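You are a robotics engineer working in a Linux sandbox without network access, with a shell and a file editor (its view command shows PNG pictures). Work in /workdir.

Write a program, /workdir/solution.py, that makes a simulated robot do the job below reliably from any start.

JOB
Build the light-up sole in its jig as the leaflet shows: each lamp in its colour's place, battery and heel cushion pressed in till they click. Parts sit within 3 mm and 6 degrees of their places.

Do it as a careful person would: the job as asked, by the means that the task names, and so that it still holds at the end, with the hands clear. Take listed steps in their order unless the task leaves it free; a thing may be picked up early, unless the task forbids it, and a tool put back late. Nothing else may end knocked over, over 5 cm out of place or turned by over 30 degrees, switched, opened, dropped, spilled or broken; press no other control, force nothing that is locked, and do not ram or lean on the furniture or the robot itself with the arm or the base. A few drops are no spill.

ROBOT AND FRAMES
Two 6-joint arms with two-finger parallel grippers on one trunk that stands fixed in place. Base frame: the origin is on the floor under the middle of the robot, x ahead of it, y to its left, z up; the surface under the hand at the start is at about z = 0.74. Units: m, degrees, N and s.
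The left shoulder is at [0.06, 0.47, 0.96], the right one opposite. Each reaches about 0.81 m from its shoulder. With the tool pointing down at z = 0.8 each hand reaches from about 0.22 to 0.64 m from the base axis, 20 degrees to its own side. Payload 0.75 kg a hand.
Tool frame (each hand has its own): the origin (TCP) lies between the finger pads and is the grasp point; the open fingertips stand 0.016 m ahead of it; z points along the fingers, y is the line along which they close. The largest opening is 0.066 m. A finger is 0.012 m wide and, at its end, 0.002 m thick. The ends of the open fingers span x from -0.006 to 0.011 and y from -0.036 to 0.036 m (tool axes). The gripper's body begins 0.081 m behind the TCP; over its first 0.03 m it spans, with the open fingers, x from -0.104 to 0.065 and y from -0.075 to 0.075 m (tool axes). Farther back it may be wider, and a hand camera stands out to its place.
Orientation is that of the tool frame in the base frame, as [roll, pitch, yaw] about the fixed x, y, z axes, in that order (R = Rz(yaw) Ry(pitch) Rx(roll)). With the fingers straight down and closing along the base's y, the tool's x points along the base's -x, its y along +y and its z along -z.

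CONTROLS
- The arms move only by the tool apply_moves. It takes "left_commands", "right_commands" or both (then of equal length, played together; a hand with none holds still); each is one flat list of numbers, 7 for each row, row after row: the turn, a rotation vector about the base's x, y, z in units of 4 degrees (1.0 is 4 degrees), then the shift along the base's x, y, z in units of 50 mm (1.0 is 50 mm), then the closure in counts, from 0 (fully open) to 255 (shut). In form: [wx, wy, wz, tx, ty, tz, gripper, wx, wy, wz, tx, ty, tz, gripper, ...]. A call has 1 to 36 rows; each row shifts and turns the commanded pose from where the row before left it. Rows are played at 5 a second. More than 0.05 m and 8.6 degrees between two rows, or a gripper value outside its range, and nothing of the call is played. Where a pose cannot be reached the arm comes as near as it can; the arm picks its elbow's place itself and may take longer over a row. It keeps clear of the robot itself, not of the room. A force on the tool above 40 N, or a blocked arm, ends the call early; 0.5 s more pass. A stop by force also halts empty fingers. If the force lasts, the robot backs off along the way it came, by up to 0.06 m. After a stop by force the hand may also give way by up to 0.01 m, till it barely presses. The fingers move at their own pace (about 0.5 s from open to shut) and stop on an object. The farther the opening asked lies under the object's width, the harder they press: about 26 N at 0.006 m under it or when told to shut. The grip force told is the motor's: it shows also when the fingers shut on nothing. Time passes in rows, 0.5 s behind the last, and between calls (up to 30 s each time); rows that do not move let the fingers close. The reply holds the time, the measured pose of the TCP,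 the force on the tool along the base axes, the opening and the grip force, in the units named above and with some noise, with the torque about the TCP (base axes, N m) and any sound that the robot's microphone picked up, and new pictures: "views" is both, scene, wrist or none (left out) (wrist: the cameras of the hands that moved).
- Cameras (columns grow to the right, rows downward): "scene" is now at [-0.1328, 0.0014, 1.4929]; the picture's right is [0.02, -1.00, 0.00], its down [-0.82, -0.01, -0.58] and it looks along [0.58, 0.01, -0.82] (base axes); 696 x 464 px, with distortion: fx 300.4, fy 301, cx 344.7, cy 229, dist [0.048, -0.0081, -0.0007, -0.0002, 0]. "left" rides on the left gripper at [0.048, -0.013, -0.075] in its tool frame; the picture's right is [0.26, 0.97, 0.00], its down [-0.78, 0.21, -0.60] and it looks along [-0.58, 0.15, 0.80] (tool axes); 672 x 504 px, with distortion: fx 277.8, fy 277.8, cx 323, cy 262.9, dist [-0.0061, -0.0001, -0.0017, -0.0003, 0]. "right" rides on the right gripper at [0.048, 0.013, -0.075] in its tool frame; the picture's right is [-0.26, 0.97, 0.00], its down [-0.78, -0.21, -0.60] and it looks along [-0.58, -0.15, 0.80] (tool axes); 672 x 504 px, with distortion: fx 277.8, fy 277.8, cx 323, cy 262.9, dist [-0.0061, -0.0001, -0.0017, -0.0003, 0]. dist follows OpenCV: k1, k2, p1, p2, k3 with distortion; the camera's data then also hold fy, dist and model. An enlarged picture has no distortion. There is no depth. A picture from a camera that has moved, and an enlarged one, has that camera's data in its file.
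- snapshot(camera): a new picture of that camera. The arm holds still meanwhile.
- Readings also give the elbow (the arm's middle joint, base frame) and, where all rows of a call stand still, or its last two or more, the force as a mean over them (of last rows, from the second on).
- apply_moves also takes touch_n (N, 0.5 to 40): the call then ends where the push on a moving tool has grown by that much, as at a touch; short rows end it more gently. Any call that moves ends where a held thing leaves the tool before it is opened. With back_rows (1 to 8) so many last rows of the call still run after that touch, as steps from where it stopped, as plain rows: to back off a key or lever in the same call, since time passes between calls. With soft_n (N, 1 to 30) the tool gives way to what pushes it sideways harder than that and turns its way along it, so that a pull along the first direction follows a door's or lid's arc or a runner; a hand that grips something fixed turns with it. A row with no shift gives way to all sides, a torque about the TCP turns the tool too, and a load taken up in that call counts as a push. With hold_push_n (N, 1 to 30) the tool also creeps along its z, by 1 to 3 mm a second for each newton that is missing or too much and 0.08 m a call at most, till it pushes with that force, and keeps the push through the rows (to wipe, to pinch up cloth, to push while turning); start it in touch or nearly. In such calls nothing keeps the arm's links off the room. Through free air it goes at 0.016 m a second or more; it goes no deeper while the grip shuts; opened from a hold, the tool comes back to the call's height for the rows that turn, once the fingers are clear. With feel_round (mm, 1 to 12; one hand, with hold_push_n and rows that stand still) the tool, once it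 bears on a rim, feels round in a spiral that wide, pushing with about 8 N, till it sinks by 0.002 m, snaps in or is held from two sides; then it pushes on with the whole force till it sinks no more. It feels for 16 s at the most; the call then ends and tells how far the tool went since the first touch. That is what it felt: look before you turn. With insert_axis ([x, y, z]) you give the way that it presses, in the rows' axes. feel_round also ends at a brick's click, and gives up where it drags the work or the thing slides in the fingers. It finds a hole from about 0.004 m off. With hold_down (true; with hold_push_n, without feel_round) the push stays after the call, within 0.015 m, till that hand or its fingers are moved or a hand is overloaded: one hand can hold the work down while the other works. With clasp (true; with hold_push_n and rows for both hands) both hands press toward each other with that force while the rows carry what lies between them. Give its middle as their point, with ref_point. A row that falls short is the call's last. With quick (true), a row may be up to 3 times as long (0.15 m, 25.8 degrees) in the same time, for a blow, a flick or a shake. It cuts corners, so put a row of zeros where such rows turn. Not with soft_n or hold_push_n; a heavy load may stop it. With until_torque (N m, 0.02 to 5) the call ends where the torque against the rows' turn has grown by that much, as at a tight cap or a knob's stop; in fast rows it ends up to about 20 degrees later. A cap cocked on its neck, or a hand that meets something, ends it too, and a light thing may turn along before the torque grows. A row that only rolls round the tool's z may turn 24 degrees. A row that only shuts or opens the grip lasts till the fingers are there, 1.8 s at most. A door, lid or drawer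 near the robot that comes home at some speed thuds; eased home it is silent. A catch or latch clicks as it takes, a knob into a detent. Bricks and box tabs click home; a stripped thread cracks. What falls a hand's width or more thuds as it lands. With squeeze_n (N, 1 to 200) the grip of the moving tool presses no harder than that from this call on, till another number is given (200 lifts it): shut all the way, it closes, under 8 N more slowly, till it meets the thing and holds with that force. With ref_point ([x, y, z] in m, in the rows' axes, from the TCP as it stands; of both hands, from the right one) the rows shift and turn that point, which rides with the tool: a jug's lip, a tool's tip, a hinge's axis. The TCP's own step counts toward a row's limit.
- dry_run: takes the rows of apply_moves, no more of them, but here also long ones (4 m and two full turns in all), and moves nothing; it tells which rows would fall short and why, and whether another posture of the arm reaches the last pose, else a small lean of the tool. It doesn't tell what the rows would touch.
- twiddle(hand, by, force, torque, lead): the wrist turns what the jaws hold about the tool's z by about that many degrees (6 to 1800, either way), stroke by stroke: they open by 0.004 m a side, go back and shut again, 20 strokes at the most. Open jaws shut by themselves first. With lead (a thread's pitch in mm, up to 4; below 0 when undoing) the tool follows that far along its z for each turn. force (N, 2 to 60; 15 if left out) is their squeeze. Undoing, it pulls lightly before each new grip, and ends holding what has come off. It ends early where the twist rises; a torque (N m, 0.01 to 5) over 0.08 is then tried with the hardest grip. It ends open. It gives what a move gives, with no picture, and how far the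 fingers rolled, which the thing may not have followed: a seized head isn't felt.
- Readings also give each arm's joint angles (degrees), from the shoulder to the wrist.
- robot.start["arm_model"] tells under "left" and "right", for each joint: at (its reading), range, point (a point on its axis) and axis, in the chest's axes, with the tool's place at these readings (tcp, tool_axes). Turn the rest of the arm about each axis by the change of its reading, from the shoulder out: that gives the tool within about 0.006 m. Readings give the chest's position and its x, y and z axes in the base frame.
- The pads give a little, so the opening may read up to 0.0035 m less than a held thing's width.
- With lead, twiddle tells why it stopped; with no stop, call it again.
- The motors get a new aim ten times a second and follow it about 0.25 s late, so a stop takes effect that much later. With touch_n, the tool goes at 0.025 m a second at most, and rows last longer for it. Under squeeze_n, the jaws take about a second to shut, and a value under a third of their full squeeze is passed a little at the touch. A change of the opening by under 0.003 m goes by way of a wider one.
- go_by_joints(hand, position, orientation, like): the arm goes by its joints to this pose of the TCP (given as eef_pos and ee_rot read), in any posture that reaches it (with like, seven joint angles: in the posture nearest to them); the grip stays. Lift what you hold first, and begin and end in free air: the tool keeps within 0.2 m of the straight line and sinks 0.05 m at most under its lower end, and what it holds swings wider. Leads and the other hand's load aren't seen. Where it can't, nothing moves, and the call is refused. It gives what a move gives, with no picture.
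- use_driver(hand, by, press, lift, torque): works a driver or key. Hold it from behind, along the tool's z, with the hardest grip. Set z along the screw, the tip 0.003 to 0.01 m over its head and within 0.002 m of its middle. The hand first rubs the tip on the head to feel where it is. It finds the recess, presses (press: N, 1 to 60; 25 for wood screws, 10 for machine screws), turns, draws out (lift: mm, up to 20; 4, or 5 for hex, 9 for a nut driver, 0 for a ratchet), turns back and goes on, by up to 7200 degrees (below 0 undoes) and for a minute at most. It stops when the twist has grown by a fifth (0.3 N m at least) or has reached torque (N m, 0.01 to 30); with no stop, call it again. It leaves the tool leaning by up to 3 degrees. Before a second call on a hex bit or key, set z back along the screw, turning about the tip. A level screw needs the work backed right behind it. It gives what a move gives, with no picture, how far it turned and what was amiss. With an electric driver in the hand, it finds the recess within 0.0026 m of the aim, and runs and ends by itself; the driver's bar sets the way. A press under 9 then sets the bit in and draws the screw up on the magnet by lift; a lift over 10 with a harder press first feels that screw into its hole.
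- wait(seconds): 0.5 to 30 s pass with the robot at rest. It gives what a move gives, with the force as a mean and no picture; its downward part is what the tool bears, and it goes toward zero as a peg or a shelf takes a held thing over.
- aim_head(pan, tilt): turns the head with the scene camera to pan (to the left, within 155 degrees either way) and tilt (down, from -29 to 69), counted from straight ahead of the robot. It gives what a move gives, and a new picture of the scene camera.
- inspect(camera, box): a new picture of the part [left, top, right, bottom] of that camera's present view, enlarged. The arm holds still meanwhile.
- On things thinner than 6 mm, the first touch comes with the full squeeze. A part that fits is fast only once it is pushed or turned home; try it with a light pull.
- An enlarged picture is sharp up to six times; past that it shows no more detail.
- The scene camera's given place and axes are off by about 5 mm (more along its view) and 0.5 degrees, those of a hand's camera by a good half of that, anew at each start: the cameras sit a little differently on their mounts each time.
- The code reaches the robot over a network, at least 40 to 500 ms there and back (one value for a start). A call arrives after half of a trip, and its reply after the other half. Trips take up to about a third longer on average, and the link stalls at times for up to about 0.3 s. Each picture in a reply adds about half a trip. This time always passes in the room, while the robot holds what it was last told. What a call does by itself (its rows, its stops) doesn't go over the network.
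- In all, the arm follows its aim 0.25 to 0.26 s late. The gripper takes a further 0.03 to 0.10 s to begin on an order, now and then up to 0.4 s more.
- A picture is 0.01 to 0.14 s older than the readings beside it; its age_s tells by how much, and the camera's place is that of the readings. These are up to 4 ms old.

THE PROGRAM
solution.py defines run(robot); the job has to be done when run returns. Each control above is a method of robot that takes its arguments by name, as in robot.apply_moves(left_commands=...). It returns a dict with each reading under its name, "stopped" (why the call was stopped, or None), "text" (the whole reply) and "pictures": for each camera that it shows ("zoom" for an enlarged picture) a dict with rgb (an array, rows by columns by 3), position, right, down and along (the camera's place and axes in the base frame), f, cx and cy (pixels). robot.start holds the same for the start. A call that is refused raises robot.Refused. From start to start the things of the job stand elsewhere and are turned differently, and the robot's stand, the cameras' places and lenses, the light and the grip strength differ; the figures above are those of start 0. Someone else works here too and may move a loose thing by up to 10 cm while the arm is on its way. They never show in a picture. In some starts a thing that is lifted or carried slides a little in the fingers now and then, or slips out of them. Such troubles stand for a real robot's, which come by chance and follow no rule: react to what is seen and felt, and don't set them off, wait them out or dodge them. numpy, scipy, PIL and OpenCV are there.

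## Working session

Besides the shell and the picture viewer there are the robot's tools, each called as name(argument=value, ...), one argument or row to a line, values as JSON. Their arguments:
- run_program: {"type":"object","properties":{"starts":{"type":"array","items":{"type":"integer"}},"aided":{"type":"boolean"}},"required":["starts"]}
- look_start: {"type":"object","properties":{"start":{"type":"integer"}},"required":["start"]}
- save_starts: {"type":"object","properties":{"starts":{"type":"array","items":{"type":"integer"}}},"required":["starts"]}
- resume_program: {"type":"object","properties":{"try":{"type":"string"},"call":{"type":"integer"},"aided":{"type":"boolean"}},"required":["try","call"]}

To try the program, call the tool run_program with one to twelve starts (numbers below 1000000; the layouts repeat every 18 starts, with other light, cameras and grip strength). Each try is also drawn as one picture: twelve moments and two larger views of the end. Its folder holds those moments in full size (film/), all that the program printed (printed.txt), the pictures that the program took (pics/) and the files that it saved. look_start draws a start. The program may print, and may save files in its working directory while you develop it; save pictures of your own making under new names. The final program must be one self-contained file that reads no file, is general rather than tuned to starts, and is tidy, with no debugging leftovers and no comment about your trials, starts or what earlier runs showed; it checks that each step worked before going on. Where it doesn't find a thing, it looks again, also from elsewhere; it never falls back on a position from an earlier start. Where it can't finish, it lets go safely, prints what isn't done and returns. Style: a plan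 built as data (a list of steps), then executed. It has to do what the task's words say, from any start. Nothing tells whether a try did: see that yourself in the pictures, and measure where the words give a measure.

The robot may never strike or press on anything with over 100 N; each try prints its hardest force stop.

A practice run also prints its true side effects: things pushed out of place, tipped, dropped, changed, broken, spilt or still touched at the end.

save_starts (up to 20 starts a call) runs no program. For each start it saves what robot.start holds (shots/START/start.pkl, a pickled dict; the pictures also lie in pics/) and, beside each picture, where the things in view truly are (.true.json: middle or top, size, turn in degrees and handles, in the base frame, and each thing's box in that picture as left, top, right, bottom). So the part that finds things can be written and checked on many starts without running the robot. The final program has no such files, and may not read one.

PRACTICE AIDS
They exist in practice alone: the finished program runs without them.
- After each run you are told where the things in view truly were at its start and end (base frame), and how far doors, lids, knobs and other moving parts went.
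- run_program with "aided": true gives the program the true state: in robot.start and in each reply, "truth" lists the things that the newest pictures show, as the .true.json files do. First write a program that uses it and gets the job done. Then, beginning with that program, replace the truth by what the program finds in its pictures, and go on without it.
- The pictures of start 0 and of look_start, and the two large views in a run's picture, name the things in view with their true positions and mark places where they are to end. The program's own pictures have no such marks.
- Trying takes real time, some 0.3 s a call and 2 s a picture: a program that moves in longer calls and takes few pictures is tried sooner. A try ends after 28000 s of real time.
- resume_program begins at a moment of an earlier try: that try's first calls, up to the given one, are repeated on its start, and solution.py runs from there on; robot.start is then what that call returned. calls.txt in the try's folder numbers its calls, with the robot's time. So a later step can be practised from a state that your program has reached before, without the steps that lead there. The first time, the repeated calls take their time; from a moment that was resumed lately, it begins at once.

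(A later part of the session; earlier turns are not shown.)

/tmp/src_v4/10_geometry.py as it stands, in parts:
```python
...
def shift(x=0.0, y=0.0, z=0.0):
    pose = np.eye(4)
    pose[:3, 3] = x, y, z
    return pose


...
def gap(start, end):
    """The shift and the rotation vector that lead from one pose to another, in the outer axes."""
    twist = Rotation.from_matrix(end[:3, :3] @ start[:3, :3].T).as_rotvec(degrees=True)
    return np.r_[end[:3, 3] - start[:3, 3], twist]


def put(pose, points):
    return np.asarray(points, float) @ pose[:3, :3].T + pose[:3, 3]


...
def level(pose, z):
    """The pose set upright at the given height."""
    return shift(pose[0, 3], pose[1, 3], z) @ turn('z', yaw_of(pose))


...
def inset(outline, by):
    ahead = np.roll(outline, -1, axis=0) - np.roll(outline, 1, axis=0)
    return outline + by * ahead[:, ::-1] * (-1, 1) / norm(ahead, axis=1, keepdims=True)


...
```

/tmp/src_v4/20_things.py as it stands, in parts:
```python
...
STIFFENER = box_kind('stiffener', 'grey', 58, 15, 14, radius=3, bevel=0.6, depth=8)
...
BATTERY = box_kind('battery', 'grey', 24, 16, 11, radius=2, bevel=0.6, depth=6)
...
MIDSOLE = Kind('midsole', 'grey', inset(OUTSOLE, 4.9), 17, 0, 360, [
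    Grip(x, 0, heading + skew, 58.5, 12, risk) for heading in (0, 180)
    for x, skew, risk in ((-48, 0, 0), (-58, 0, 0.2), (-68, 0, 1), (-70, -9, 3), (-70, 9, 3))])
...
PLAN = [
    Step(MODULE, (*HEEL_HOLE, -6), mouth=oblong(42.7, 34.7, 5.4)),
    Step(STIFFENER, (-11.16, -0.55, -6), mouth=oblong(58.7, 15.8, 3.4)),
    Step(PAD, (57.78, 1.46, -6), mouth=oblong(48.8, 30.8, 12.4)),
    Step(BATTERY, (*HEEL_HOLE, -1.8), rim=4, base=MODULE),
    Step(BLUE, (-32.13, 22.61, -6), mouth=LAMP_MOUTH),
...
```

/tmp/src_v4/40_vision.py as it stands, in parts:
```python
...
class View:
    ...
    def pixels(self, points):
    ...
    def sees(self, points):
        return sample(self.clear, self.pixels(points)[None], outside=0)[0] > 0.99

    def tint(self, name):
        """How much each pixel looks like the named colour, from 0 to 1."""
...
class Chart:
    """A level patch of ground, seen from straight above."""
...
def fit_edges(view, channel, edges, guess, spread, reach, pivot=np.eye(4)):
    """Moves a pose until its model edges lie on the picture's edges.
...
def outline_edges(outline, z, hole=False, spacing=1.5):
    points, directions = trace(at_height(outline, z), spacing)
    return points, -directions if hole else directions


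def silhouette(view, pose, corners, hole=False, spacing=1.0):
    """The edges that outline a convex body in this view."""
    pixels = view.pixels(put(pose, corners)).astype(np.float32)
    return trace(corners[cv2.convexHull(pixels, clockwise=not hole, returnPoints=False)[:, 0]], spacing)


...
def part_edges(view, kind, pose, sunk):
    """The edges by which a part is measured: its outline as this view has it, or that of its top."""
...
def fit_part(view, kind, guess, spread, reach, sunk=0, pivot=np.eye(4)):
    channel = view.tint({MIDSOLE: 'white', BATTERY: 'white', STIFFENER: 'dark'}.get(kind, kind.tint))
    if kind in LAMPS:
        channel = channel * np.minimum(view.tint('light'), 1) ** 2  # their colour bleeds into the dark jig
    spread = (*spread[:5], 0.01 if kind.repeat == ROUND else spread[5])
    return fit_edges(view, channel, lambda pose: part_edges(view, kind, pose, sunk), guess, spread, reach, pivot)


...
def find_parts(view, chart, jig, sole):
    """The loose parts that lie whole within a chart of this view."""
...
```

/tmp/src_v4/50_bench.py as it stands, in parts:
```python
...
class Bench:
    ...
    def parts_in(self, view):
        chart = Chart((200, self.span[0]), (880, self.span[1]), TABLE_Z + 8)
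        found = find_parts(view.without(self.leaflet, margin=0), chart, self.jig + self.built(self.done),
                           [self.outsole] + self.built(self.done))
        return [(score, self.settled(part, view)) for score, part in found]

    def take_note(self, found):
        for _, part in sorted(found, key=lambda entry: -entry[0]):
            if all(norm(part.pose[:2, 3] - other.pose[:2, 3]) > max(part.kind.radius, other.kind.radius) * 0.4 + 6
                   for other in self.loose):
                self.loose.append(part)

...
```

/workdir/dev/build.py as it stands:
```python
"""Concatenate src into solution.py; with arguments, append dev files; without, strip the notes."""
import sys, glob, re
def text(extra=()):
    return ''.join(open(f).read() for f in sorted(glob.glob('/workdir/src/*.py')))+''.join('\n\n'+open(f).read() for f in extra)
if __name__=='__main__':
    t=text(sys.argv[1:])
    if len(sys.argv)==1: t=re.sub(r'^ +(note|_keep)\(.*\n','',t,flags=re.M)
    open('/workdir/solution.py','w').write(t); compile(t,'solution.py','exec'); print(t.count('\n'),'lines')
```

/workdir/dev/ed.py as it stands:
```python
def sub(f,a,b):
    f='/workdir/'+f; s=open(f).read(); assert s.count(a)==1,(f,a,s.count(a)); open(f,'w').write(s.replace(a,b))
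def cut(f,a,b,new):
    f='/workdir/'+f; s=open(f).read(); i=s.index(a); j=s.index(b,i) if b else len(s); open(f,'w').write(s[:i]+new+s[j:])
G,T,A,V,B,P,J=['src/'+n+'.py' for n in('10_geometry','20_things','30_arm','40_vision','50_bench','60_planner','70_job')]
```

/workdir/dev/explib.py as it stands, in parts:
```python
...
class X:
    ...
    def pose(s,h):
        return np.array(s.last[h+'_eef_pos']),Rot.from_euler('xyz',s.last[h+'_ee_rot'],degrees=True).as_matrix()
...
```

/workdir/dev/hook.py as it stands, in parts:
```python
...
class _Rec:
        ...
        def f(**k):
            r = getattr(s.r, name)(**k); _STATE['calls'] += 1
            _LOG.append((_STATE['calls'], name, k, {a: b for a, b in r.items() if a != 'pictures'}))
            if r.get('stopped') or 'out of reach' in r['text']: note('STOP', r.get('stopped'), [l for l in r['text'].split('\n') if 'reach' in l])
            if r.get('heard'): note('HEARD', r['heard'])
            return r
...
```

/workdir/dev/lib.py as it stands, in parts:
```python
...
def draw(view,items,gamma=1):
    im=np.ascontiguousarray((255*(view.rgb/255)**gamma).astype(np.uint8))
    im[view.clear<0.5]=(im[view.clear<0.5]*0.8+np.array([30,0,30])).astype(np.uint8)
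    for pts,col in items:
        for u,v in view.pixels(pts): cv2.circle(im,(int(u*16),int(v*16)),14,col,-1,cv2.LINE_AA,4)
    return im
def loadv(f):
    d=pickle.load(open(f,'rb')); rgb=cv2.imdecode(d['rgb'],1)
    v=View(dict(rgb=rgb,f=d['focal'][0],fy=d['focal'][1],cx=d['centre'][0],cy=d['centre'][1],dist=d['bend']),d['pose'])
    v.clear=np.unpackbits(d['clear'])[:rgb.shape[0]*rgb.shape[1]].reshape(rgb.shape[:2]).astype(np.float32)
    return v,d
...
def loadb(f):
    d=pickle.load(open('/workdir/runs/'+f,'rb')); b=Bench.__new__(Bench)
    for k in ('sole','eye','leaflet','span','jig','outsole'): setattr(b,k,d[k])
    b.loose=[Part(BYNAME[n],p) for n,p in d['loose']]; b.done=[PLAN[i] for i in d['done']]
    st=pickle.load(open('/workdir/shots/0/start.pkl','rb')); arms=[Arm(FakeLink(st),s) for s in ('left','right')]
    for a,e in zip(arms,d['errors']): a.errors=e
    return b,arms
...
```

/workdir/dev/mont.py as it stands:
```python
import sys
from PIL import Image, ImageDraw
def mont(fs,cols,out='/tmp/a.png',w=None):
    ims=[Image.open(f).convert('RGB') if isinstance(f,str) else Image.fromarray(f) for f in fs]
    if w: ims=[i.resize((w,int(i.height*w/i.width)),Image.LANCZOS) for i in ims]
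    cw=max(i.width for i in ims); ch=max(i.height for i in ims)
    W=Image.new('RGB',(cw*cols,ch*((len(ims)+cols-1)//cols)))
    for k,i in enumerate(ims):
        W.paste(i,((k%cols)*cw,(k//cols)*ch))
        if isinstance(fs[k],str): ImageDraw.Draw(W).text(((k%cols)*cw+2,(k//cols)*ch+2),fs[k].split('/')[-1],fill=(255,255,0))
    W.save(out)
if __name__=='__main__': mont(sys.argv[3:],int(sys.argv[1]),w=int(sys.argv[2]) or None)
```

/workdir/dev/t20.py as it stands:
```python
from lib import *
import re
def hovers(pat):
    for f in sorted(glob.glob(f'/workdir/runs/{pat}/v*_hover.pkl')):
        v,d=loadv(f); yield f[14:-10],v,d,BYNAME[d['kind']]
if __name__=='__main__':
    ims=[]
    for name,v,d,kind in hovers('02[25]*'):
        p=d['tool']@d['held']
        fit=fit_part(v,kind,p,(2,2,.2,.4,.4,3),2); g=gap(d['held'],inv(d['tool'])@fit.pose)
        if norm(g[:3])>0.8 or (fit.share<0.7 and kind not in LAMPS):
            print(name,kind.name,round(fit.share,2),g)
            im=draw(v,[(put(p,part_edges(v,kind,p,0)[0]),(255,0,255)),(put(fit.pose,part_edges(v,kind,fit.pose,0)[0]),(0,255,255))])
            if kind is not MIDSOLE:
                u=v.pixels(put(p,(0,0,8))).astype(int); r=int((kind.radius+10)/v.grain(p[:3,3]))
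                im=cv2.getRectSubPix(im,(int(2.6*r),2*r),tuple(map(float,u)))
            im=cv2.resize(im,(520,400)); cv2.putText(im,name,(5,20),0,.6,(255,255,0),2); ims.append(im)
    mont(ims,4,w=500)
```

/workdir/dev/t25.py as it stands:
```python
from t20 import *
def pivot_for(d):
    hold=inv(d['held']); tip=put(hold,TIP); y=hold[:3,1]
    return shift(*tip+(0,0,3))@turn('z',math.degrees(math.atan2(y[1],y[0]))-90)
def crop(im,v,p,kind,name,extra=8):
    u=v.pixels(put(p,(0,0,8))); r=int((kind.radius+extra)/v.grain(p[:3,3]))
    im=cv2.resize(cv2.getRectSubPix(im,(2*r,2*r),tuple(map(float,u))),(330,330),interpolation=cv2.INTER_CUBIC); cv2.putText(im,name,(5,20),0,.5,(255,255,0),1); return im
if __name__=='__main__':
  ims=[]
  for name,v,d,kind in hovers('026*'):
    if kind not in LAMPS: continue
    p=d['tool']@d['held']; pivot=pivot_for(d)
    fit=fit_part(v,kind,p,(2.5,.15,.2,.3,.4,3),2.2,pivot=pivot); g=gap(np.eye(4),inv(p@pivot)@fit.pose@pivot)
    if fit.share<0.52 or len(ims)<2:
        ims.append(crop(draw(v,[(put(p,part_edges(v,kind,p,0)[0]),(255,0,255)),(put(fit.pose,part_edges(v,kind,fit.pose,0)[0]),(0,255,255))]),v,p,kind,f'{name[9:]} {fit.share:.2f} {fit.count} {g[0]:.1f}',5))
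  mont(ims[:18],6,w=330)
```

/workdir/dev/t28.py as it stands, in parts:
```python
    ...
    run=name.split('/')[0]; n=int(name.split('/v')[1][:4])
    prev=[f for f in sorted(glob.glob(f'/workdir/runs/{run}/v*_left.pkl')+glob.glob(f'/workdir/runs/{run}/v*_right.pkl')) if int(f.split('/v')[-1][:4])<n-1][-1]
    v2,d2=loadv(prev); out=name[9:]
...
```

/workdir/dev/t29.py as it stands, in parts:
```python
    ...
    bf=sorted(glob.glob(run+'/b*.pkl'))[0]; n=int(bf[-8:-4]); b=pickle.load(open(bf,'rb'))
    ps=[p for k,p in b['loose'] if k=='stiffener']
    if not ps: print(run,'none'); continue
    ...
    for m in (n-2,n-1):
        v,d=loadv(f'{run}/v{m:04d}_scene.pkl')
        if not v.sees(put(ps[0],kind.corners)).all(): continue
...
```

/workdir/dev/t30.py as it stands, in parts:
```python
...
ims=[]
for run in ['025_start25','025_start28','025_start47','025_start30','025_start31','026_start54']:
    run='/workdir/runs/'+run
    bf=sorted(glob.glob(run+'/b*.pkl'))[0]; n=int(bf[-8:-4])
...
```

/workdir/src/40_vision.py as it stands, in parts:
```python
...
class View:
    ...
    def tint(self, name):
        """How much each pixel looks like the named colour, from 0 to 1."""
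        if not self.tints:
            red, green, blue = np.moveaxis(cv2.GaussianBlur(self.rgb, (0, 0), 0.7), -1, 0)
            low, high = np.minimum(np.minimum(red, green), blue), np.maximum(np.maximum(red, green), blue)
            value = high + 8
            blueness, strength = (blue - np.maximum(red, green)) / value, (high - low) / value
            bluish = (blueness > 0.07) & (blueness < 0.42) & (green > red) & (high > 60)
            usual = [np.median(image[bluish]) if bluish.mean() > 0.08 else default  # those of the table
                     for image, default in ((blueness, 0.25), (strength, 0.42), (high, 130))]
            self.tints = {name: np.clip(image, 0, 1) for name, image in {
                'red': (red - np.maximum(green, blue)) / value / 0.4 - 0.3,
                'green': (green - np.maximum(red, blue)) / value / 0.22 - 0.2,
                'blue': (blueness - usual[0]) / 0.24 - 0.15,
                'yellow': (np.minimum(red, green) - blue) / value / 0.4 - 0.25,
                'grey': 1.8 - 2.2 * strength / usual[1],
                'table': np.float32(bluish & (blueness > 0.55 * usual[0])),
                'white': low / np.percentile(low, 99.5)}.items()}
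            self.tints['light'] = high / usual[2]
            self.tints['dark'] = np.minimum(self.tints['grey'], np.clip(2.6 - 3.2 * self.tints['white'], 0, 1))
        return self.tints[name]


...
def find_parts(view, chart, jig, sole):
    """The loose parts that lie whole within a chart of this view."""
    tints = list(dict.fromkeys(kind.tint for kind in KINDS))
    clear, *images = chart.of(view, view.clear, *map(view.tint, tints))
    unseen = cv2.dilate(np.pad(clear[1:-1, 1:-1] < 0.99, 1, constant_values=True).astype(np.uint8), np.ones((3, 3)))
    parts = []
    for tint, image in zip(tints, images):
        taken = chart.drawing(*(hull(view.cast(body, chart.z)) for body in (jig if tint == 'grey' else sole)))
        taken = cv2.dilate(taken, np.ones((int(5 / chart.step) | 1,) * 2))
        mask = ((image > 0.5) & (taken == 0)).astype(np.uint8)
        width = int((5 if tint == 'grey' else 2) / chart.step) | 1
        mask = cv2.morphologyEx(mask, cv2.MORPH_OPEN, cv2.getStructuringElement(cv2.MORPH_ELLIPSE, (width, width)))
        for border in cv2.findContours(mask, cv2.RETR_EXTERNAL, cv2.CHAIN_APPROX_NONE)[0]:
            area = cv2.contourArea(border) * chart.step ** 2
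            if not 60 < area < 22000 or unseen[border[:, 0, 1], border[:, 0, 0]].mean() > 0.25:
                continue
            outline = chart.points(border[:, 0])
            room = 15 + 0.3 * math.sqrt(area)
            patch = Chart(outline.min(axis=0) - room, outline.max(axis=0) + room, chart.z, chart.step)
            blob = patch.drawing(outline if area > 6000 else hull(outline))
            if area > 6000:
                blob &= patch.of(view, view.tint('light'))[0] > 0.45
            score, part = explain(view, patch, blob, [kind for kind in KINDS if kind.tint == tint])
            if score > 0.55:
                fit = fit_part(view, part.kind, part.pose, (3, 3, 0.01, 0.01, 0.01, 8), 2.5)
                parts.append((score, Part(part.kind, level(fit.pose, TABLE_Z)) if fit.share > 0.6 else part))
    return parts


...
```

```bash
cd /workdir/dev; cat > t31.py <<'EOF'
from t25 import *
ims=[]
for run,xy in (('028_start69',(474,400)),('025_start30',None),('028_start67',(490,310)),('028_start71',(333,322))):
    run='/workdir/runs/'+run
    bs=sorted(glob.glob(run+'/b*.pkl')); n=int(bs[0][-8:-4])
    if xy is None:
        xy=[p[:2,3] for f in bs for k,p in pickle.load(open(f,'rb'))['loose'] if k=='stiffener']; print(len(bs),len(xy)); xy=xy[0] if xy else (427,-104)
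    p=shift(*xy,740)
    for m in (n-1,n-2):
        v,d=loadv(f'{run}/v{m:04d}_scene.pkl')
        if v.sees(put(p,STIFFENER.corners)).all(): break
    print(run,v.rgb[tuple(v.pixels(put(p,(0,0,14))).astype(int)[::-1])],v.rgb[tuple(v.pixels(put(p,(40,40,0))).astype(int)[::-1])])
    ims.append(crop(v.rgb.astype(np.uint8),v,p,STIFFENER,run[-7:],25))
    ims.append(crop(np.dstack([(v.tint('grey')*255).astype(np.uint8)]*3),v,p,STIFFENER,'grey',25))
mont(ims,4,w=400)
EOF
python3 t31.py
```

```text
/workdir/runs/028_start69 [72. 82. 90.] [ 88. 125. 162.]
30 0
/workdir/runs/025_start30 [38. 48. 59.] [ 93. 133. 182.]
/workdir/runs/028_start67 [86. 90. 90.] [ 94. 125. 152.]
/workdir/runs/028_start71 [ 85. 110. 143.] [ 93. 126. 161.]
```

View /tmp/a.png

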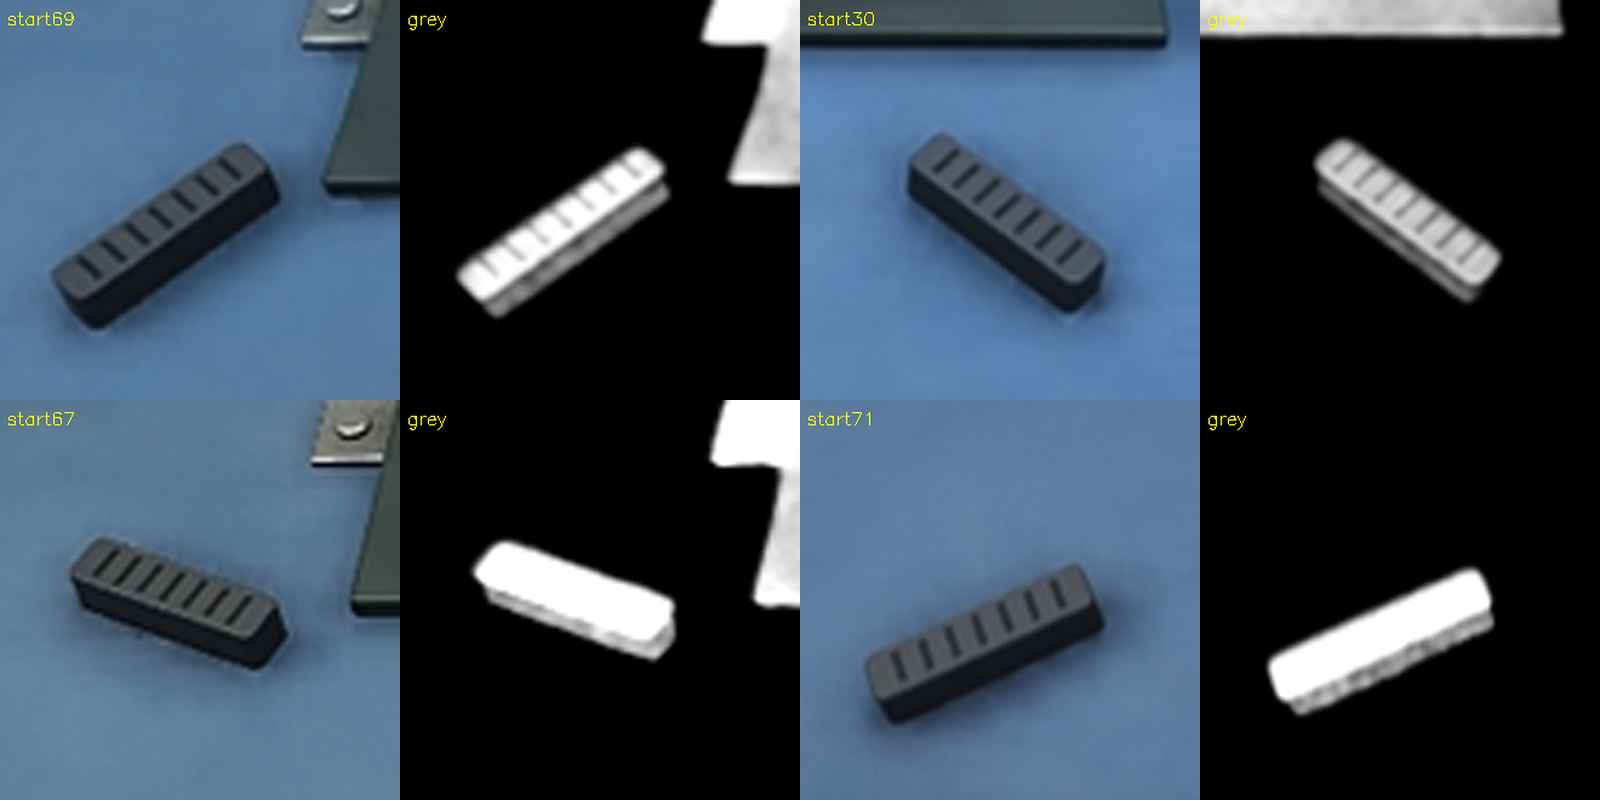

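```bash
cd /workdir/dev; cat > t32.py <<'EOF'
from t25 import *
ims=[]
def prev_of(name):
    run=name.split('/')[0]; n=int(name.split('/v')[1][:4])
    return [f for f in sorted(glob.glob(f'/workdir/runs/{run}/v*_left.pkl')+glob.glob(f'/workdir/runs/{run}/v*_right.pkl')) if int(f.split('/v')[-1][:4])<n-1][-1]
for pat,lo,hi in (('028_start69',358,400),('028_start74',334,375)):
  first=True
  for name,v,d,kind in hovers(pat):
    n=int(name.split('/v')[1][:4])
    if not lo<n<hi: continue
    p=d['tool']@d['held']; pivot=pivot_for(d)
    if first:
        v2,d2=loadv(prev_of(name)); q=d2['tool']@d['held']
        ims.append(crop(draw(v2,[(put(q,part_edges(v2,kind,q,0)[0]),(255,0,255))]),v2,q,kind,'pick',5)); first=False
    fit=fit_part(v,kind,p,(2.5,.15,.2,.3,.4,3),2.2,pivot=pivot); g=gap(np.eye(4),inv(p@pivot)@fit.pose@pivot)
    ims.append(crop(draw(v,[(put(fit.pose,part_edges(v,kind,fit.pose,0)[0]),(0,255,255))]),v,p,kind,f'{name[9:]} {fit.share:.2f} {g[0]:.1f}',5))
    ch=v.tint(kind.tint)*np.minimum(v.tint('light'),1)**2
    ims.append(crop(np.dstack([(ch*255).astype(np.uint8)]*3),v,p,kind,'',5))
mont(ims,5,w=380)
EOF
python3 t32.py; cd ..; grep -A40 '^\[358\] PLAN' runs/028_start69/notes.txt | cut -c1-150 | awk 'NR<9 || /SET|STOP|held|base/'; grep -A12 'STOP' runs/028_start69/notes.txt | grep -v rise | cut -c1-200
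```

```text
[358] PLAN red lamp left True 0.76 14 tilt 25.0 9.5 27 [394.07 -27.18 740.  ] [  59.24   50.83   72.08  -16.27   34.62 -153.89] [  29.7    44.28   81.
[360] loose red lamp 1.0 51 [-0.08 -0.1  -0.57 -0.01  0.    0.  ] [0.44 1.79 0.  ]
[362]     sink 14.5 [-0.21 -0.45 19.   -0.66 -0.43 -0.01] [ 0.22 -0.32  1.3  -0.33 -0.79  0.42]
[363]     sink 3 [-0.9   1.94  2.33 -0.08 -0.2   0.04] [ 0.22 -0.13  1.64 -0.54 -0.69  0.58]
[364]     sink 1 [-0.71  1.63  0.18 -0.   -0.16  0.04] [ 0.2  -0.15  1.73 -0.55 -0.66  0.59]
[365] grip red lamp 14 12.5 27.6
[366] held 0.61 23 [ 0.77 -0.   -0.01 -0.    0.01 -0.  ]
[370] held 0.6 28 [ 0.14  0.05 -0.02 -0.02 -0.    0.  ]
[370] base 0.97 203 [-0.05  0.6  -0.45  0.11  0.13  0.05]
[381] SET red lamp 5.5 [ 0.55  0.08 -1.83  0.1  -0.14  0.04]
[384] held 0.69 33 [ 0.27  0.12 -0.05 -0.04 -0.01  0.  ]
[384] base 0.93 222 [ 0.96 -0.3  -0.44  0.14  0.16 -0.54]
[395] SET red lamp 5.5 [ 1.09  0.22 -2.21  0.15 -0.49  0.15]
[398] STOP stopped in row 8 (left hand): the held thing left the tool; the commanded pose is now the measured one []
[398] SETBACK the left arm was stopped in row 8 (left hand): the held thing left the tool; the commanded pose is now the measured one
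[398] STOP stopped in row 8 (left hand): the held thing left the tool; the commanded pose is now the measured one []
[398] SETBACK the left arm was stopped in row 8 (left hand): the held thing left the tool; the commanded pose is now the measured one
[404] PLAN red lamp left True 1.37 14 tilt 18.0 9.5 27 [340.85  -1.03 740.  ] [  64.24   47.17   77.45  -20.64   44.11 -126.83] [  31.87   51.13   65.52  -20.29   53.77 -121.28]
[406] loose red lamp 1.0 46 [-0.03 -0.06 -0.33 -0.    0.01 -0.  ] [ 1.02  0.87 -0.  ]
[408]     sink 14.5 [ 1.07 -2.35 18.79 -0.38 -0.39  0.08] [ 0.02  0.22  0.1  -0.26  0.18  0.3 ]
[409]     sink 13.5 [ 1.03 -1.65 16.57 -0.38 -0.13  0.09] [0.16 0.25 0.01 0.11 0.3  0.  ]
[410]     sink 3 [ 1.38 -1.72  5.52 -0.48 -0.28 -0.16] [-0.03  0.2   0.1   0.    0.07 -0.12]
--
[588] STOP stopped in row 6 (right hand): the held thing left the tool; the commanded pose is now the measured one []
[588] SETBACK the right arm was stopped in row 6 (right hand): the held thing left the tool; the commanded pose is now the measured one
```

View /tmp/a.png

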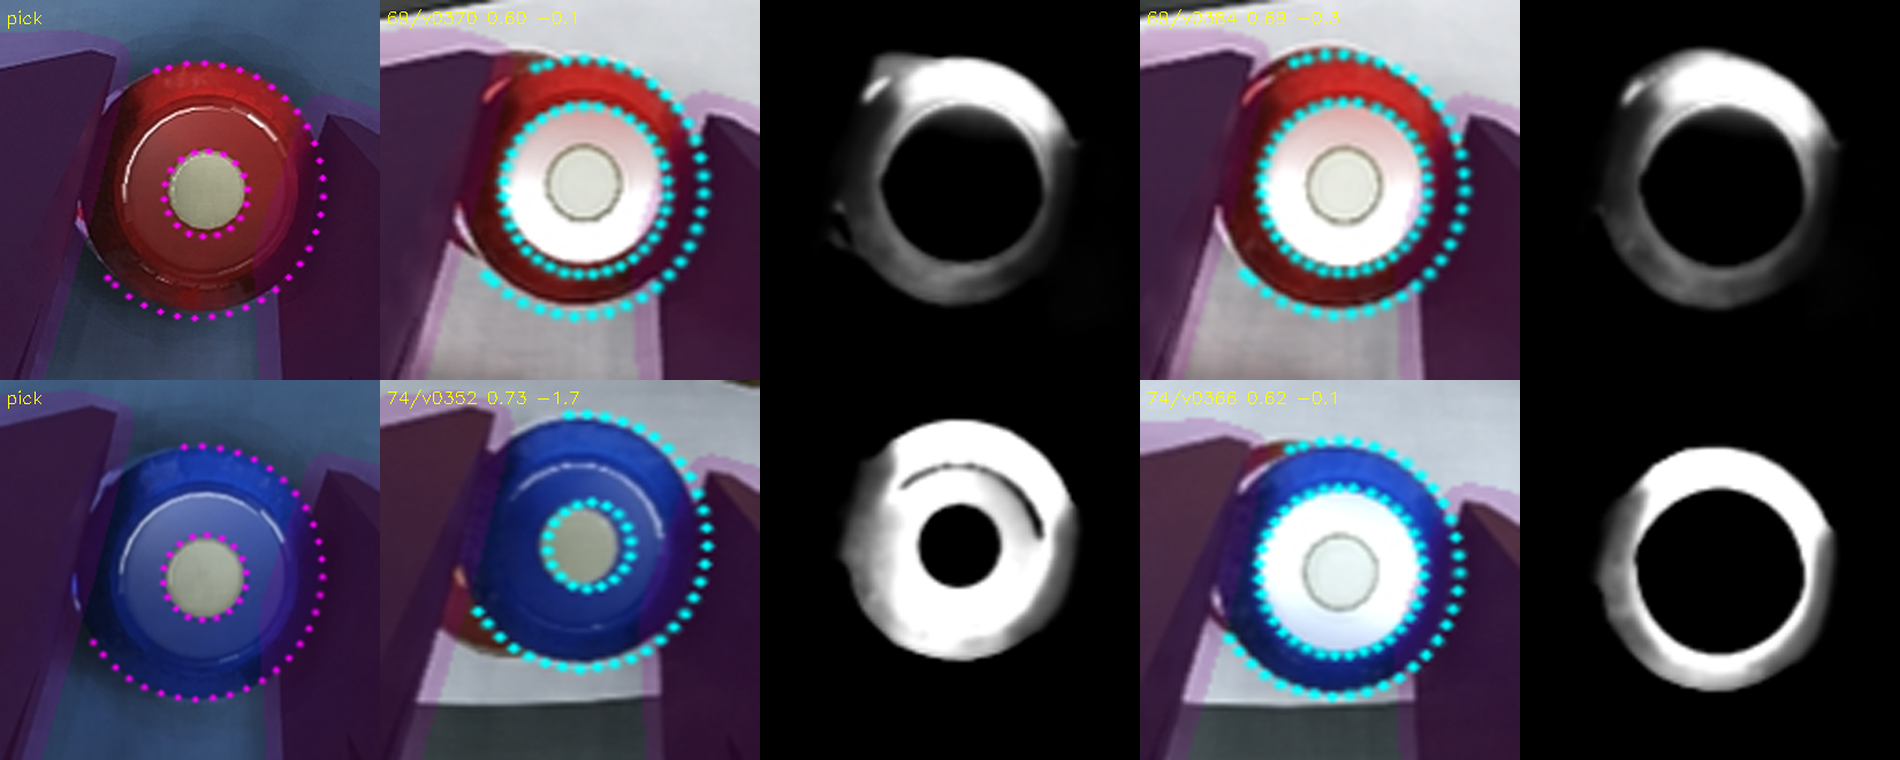

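```bash
cd /workdir/dev; ls ../runs/028_start69/v0{40,59}*scene* ; grep -E 'PLAN' ../runs/028_start69/notes.txt | tail -9 | cut -c1-110; cat > t33.py <<'EOF'
from lib import *
ims=[]
for n in (402,403,592,593,594):
    f=f'/workdir/runs/028_start69/v{n:04d}_scene.pkl'
    try: v,d=loadv(f)
    except FileNotFoundError: continue
    ims.append(v.rgb.astype(np.uint8))
mont(ims[:4],2,w=800)
EOF
python3 t33.py
```

```text
../runs/028_start69/v0402_scene.pkl
../runs/028_start69/v0403_scene.pkl
../runs/028_start69/v0404_scene.pkl
../runs/028_start69/v0592_scene.pkl
../runs/028_start69/v0593_scene.pkl
../runs/028_start69/v0594_scene.pkl
[435] PLAN green lamp left True 1.97 14 tilt 25.0 9.5 27 [664.02 205.66 740.  ] [  26.89   65.82   41.3   -11.
[463] PLAN red lamp right False 7.36 14 tilt 46.0 9.5 27 [645.58 -45.39 740.  ] [  36.62   68.48   44.6   -14.
[486] PLAN red lamp left True 1.36 14 tilt 18.0 9.5 27 [481.41   9.68 740.  ] [  50.16   60.79   49.64  -10.06
[515] PLAN green lamp left True 1.49 14 tilt 38.0 9.5 27 [640.45 107.17 740.  ] [  35.75   63.69   50.85  -20.
[544] PLAN blue lamp left True 1.03 14 tilt 25.0 9.5 27 [320.84 179.61 740.  ] [ 60.68  36.23 102.7  -32.46  5
[573] PLAN midsole right False 4.47 58.5 tilt 25.0 12 66.0 [ 669.05 -159.21  740.  ] [ 24.28  52.7   67.99   8
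[594] PLAN midsole right False 4.22 58.5 tilt 32.0 12 66.0 [ 662.37 -161.24  740.  ] [ 24.8   52.52  71.21   8
[613] PLAN midsole left True 0.59 58.5 tilt 25.0 12 66.0 [346.49 -41.89 740.  ] [  62.85   60.73   51.81  -20.
[647] PLAN heel cushion left True 0.78 30.2 tilt 25.0 6 43.2 [322.83 416.12 740.  ] [ -5.68  20.07 139.83  52.
```

View /tmp/a.png

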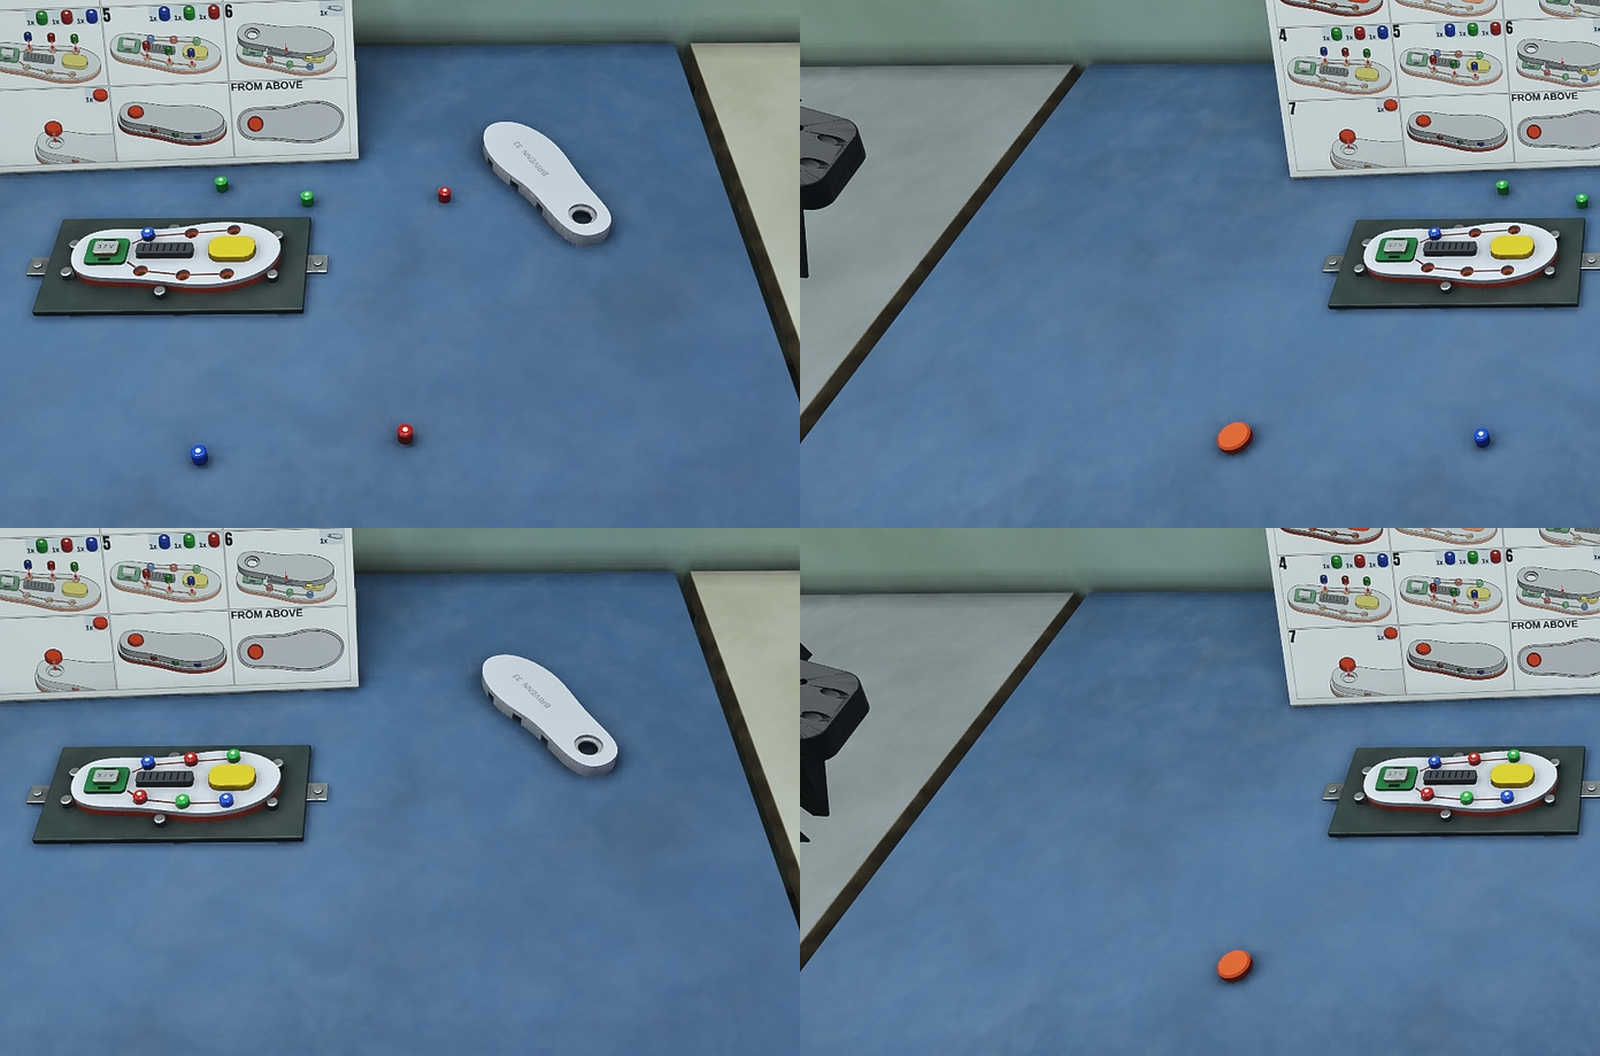

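```bash
cd /workdir/dev; cat > t34.py <<'EOF'
from t25 import *
import collections
S=collections.defaultdict(list); bad=[]
for run in sorted(glob.glob('/workdir/runs/02[5-9]*')+glob.glob('/workdir/runs/03*')):
    bs=sorted(glob.glob(run+'/b*.pkl'))
    if not bs: continue
    n=int(bs[0][-8:-4]); b,_=loadb(bs[0][14:]); found=[]
    for m in (n-2,n-1):
        v,d=loadv(f'{run}/v{m:04d}_scene.pkl'); found+=b.parts_in(v)
    b.loose=[]; b.take_note(found)
    c=collections.Counter(p.kind for p in b.loose); want=collections.Counter(s.kind for s in PLAN)
    if c!=want: print(run[-11:],'missing',[k.name for k in want-c],'extra',[(k.name) for k in c-want])
    for p in b.loose: S[p.kind.name].append(max(s for s,q in found if q is p))
for k,s in S.items(): print(k,len(s),np.percentile(s,[0,5,50]))
EOF
python3 t34.py; python3 - <<'EOF'
from ed import *
sub(V,"""                'grey': 1.8 - 2.2 * strength / usual[1],
""","""                'grey': 1.8 - 2.2 * (high - low) / np.maximum(value, 0.6 * usual[2]) / usual[1],
""")
EOF
echo; python3 t34.py
```

```text
025_start30 missing ['stiffener'] extra []
028_start69 missing ['stiffener'] extra []
blue lamp 96 [0.85 0.87 0.92]
forefoot pad 48 [0.89 0.91 0.92]
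heel cushion 48 [0.87 0.88 0.91]
midsole 48 [0.88 0.91 0.94]
flasher module 48 [0.77 0.84 0.88]
green lamp 96 [0.77 0.79 0.84]
battery 48 [0.77 0.78 0.83]
stiffener 46 [0.67 0.68 0.79]
red lamp 96 [0.64 0.68 0.75]

blue lamp 96 [0.85 0.87 0.92]
forefoot pad 48 [0.89 0.91 0.92]
heel cushion 48 [0.87 0.88 0.91]
midsole 48 [0.87 0.91 0.94]
stiffener 48 [0.79 0.8  0.89]
flasher module 48 [0.77 0.84 0.88]
green lamp 96 [0.77 0.79 0.84]
battery 48 [0.74 0.76 0.82]
red lamp 96 [0.64 0.68 0.75]
```

```bash
cd /workdir/dev; cat > t35.py <<'EOF'
from t25 import *
import collections,re
def picks(pat):
    for run in sorted(glob.glob('/workdir/runs/'+pat)):
        L=open(run+'/notes.txt').read().split('\n')
        for i,l in enumerate(L[:-1]):
            m=re.match(r'\[(\d+)\] PLAN (.*) (left|right) ',l); k=re.match(r'\[(\d+)\] loose ',L[i+1])
            if m and k:
                xyz=np.array(re.findall(r'\[([^\[\]]*)\]',l)[1].split(),float)
                v,d=loadv(f'{run}/v{int(k[1]):04d}_{m[3]}.pkl'); b=pickle.load(open([f for f in sorted(glob.glob(run+'/b*.pkl')) if int(f[-8:-4])<=int(m[1])][-1],'rb'))
                yield run[-11:]+' '+k[1],BYNAME[m[2]],xyz,v,b
if __name__=='__main__':
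  S=collections.defaultdict(list); F=collections.defaultdict(list)
  for name,kind,xyz,v,b in picks('02[78]*'):
    if kind is MIDSOLE or kind.name not in sys.argv[1]: continue
    room=kind.radius+28; chart=Chart(xyz[:2]-room-15,xyz[:2]+room+15,748,step=.5)
    near=[(s,p) for s,p in find_parts(v,chart,b['jig'],[b['outsole']]) if p.kind is kind]
    if not near: print(name,kind.name,'none'); continue
    s,p=min(near,key=lambda e:norm(e[1].pose[:2,3]-xyz[:2])); S[kind.name].append(s); F[kind.name].append(fit_part(v,kind,p.pose,(8,8,1,.3,.3,8),3).share)
  for k,s in S.items(): print(k,len(s),np.percentile(s,[0,5,50]),np.percentile(F[k],[0,5,50]))
EOF
python3 t35.py 'stiffener battery red lamp green lamp blue lamp heel cushion flasher module forefoot pad'
python3 - <<'EOF'
from ed import *
sub(V,"mask = ((image > 0.5) & (taken == 0))","mask = ((image > (0.2 if tint == 'red' else 0.5)) & (taken == 0))")
EOF
python3 t34.py | grep -E 'red|heel|missing'; python3 t35.py 'red lamp heel cushion'
```

```text
028_start69 104 stiffener none
flasher module 27 [0.95 0.95 0.97] [0.77 0.78 1.  ]
stiffener 32 [0.87 0.89 0.92] [0.39 0.85 0.99]
forefoot pad 39 [0.95 0.96 0.97] [1. 1. 1.]
battery 27 [0.82 0.86 0.89] [0.99 0.99 1.  ]
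blue lamp 53 [0.89 0.93 0.97] [0.91 0.95 1.  ]
red lamp 57 [0.81 0.83 0.92] [0.97 1.   1.  ]
green lamp 56 [0.84 0.88 0.94] [0.96 1.   1.  ]
heel cushion 24 [0.97 0.97 0.98] [1. 1. 1.]
heel cushion 48 [0.93 0.94 0.97]
red lamp 96 [0.76 0.8  0.86]
red lamp 57 [0.83 0.86 0.94] [0.97 1.   1.  ]
heel cushion 24 [0.96 0.98 0.98] [1. 1. 1.]
```

```bash
cd /workdir/dev; sed -i "s/(0.2 if tint == 'red' else 0.5)/(0.3 if tint == 'red' else 0.5)/" ../src/40_vision.py; cat > t36.py <<'EOF'
from t35 import *
ims=[]
for name,kind,xyz,v,b in picks('02[5678]*'):
    if kind not in (STIFFENER,BATTERY): continue
    room=kind.radius+28; chart=Chart(xyz[:2]-room-15,xyz[:2]+room+15,748,step=.5)
    near=[(s,p) for s,p in find_parts(v,chart,b['jig'],[b['outsole']]) if p.kind is kind]
    items=[]; sh=0; s=0
    if near:
        s,p=min(near,key=lambda e:norm(e[1].pose[:2,3]-xyz[:2])); fit=fit_part(v,kind,p.pose,(8,8,1,.3,.3,8),3); sh=fit.share
        items=[(put(fit.pose,part_edges(v,kind,fit.pose,0)[0]),(0,255,255))]
    if sh<0.85 or s<0.8:
        print(name,kind.name,round(s,2),round(sh,2))
        im=draw(v,items,0.7); cv2.putText(im,name,(5,25),0,.8,(255,255,0),2)
        ims+=[im,np.dstack([(v.tint('grey')*255).astype(np.uint8)]*3),np.dstack([(v.tint('dark')*255).astype(np.uint8)]*3)]
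mont(ims[:12],6,w=330)
EOF
python3 t36.py
```

```text
026_start54 79 stiffener 0.93 0.55
027_start59 173 stiffener 0.87 0.83
028_start69 104 stiffener 0 0
028_start72 82 stiffener 0.92 0.39
```

View /tmp/a.png

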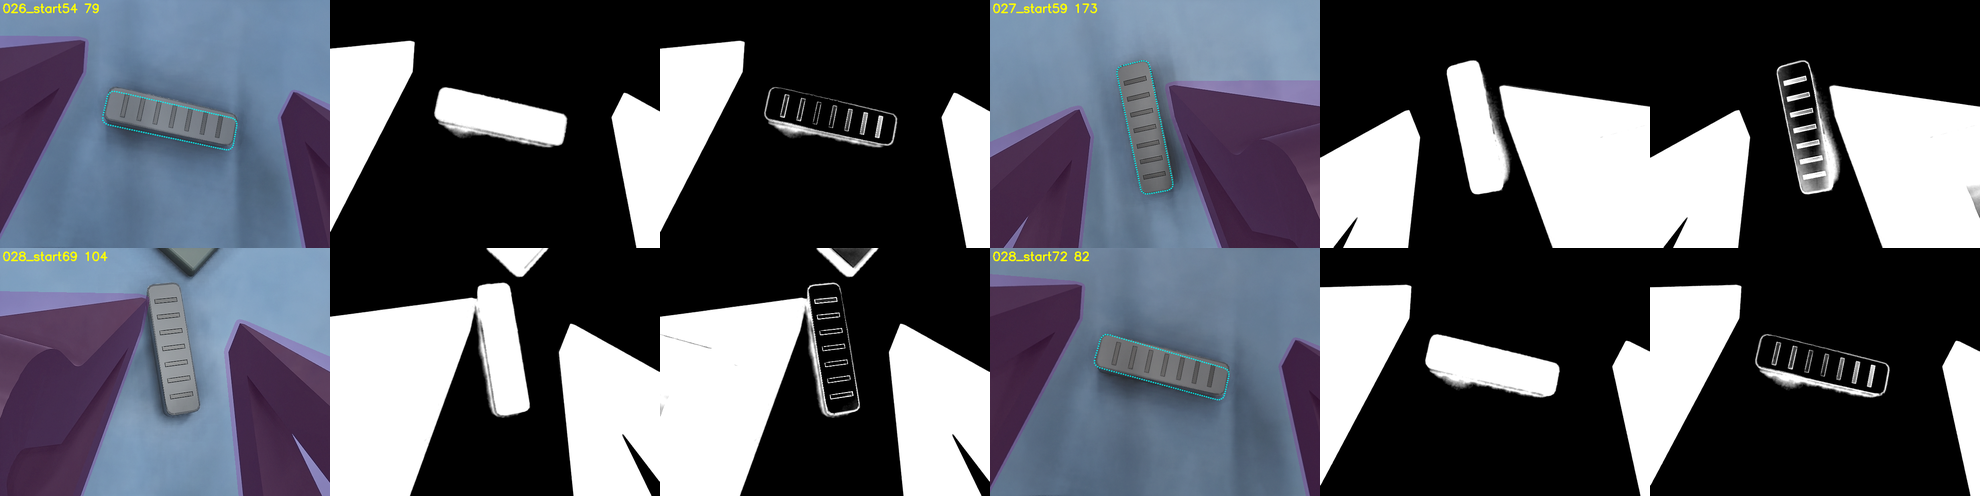

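```bash
cd /workdir/dev; cat > t28.py <<'EOF'
from t35 import *
def chans(v):
    g=v.tint('grey'); b=cv2.GaussianBlur(v.rgb,(0,0),.7); low,high=b.min(axis=2),b.max(axis=2)
    table=np.median(high/ np.maximum(v.tint('light'),1e-3)); ref=max(np.percentile(low,99.5),1.4*table)
    dark=np.minimum(g,np.clip(2.6-3.2*low/ref,0,1))
    return {'grey':g,'dark':dark,'lit':g*np.clip(low/table*3-0.3,0,1),'lit2':g*np.clip(high/table*1.6,0,1)**2}
kind=STIFFENER
E={'sil':lambda v:(lambda pose:silhouette(v,pose,kind.corners)),'top':lambda v:(lambda pose:outline_edges(inset(kind.outline,0.2),kind.height,spacing=1.0))}
R={}
for name,v,d,k in hovers('02[5678]*'):
    if k is not STIFFENER: continue
    p=d['tool']@d['held']; pivot=pivot_for(d)
    ref=fit_part(v,kind,p,(2.5,.15,.2,.3,.4,3),2.2,pivot=pivot); h=inv(d['tool'])@ref.pose
    run=name.split('/')[0]; n=int(name.split('/v')[1][:4])
    prev=[f for f in sorted(glob.glob(f'/workdir/runs/{run}/v*_left.pkl')+glob.glob(f'/workdir/runs/{run}/v*_right.pkl')) if int(f.split('/v')[-1][:4])<n-1][-1]
    v2,d2=loadv(prev)
    if (d2['tool']@h)[2,3]>744: continue
    for where,vv,tool in (('pick',v2,d2['tool']),('hover',v,d['tool'])):
      for mode,c in chans(vv).items():
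        if where=='hover' and mode!='dark': continue
        for e in E:
            for dx in (-1.5,1.5):
                g0=tool@h@pivot@shift(dx)@inv(pivot)
                fit=fit_edges(vv,c,E[e](vv),g0,(2.5,.15,.2,.3,.4,3),2.2,pivot)
                R.setdefault((where,mode,e),[]).append((fit.share,norm(put(fit.pose,kind.top)-put(tool@h,kind.top),axis=1).max()))
for name,k,xyz,v,b in picks('02[5678]*'):
    if k is not STIFFENER: continue
    room=kind.radius+28; chart=Chart(xyz[:2]-room-15,xyz[:2]+room+15,748,step=.5)
    near=[p for s,p in find_parts(v,chart,b['jig'],[b['outsole']]) if p.kind is kind]
    if not near: print(name,'none'); continue
    C=chans(v); ref=max((fit_edges(v,C[m],E['top'](v),near[0].pose@shift(0,dy),(8,8,1,.3,.3,8),3) for m in C for dy in (-1,1)),key=lambda f:f.share).pose
    for mode,c in C.items():
        for e in E:
            for dy in (-2,2):
                fit=fit_edges(v,c,E[e](v),level(ref,740)@shift(0,dy),(8,8,1,.3,.3,8),3)
                R.setdefault(('loose',mode,e),[]).append((fit.share,norm((put(fit.pose,kind.top)-put(ref,kind.top))[:,:2],axis=1).max()))
for k,r in R.items():
    r=np.array(r); print(k,len(r),'share',np.percentile(r[:,0],[0,5,50]),'err',np.percentile(r[:,1],[50,90,100]))
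EOF
python3 - <<'EOF'
from ed import *
sub(V,"""        taken = cv2.dilate(taken, np.ones((int(5 / chart.step) | 1,) * 2))
""","""        taken = cv2.dilate(taken, np.ones((int(5 / chart.step) | 1,) * 2)) | (tint == 'grey') & (clear < 0.99)
""")
EOF
python3 t28.py
```

```text
('pick', 'grey', 'sil') 96 share [0.51 0.61 0.83] err [0.25 0.72 2.5 ]
('pick', 'grey', 'top') 96 share [0.51 0.71 0.94] err [0.36 0.53 1.21]
('pick', 'dark', 'sil') 96 share [0.31 0.61 0.83] err [0.25 0.72 2.5 ]
('pick', 'dark', 'top') 96 share [0.51 0.71 0.94] err [0.36 0.55 1.21]
('pick', 'lit', 'sil') 96 share [0.4  0.47 0.8 ] err [0.34 0.98 2.22]
('pick', 'lit', 'top') 96 share [0.62 0.76 0.91] err [0.4  0.83 1.81]
('pick', 'lit2', 'sil') 96 share [0.23 0.45 0.7 ] err [0.5  1.15 2.24]
('pick', 'lit2', 'top') 96 share [0.63 0.67 0.82] err [0.39 0.95 2.14]
('hover', 'dark', 'sil') 96 share [0.51 0.59 0.77] err [0.12 0.33 2.79]
('hover', 'dark', 'top') 96 share [0.02 0.49 0.67] err [0.3  0.66 3.93]
('loose', 'grey', 'sil') 120 share [0.65 0.86 0.97] err [0.15 0.35 1.18]
('loose', 'grey', 'top') 120 share [0.83 0.89 1.  ] err [0.   0.13 1.16]
('loose', 'dark', 'sil') 120 share [0.66 0.87 0.97] err [0.15 0.35 1.18]
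('loose', 'dark', 'top') 120 share [0.83 0.89 1.  ] err [0.01 0.13 1.16]
('loose', 'lit', 'sil') 120 share [0.61 0.74 0.97] err [0.17 0.72 1.57]
('loose', 'lit', 'top') 120 share [0.81 0.89 1.  ] err [0.05 0.11 0.9 ]
('loose', 'lit2', 'sil') 120 share [0.44 0.71 0.92] err [0.24 0.9  1.77]
('loose', 'lit2', 'top') 120 share [0.8  0.91 0.98] err [0.12 0.44 1.04]
```

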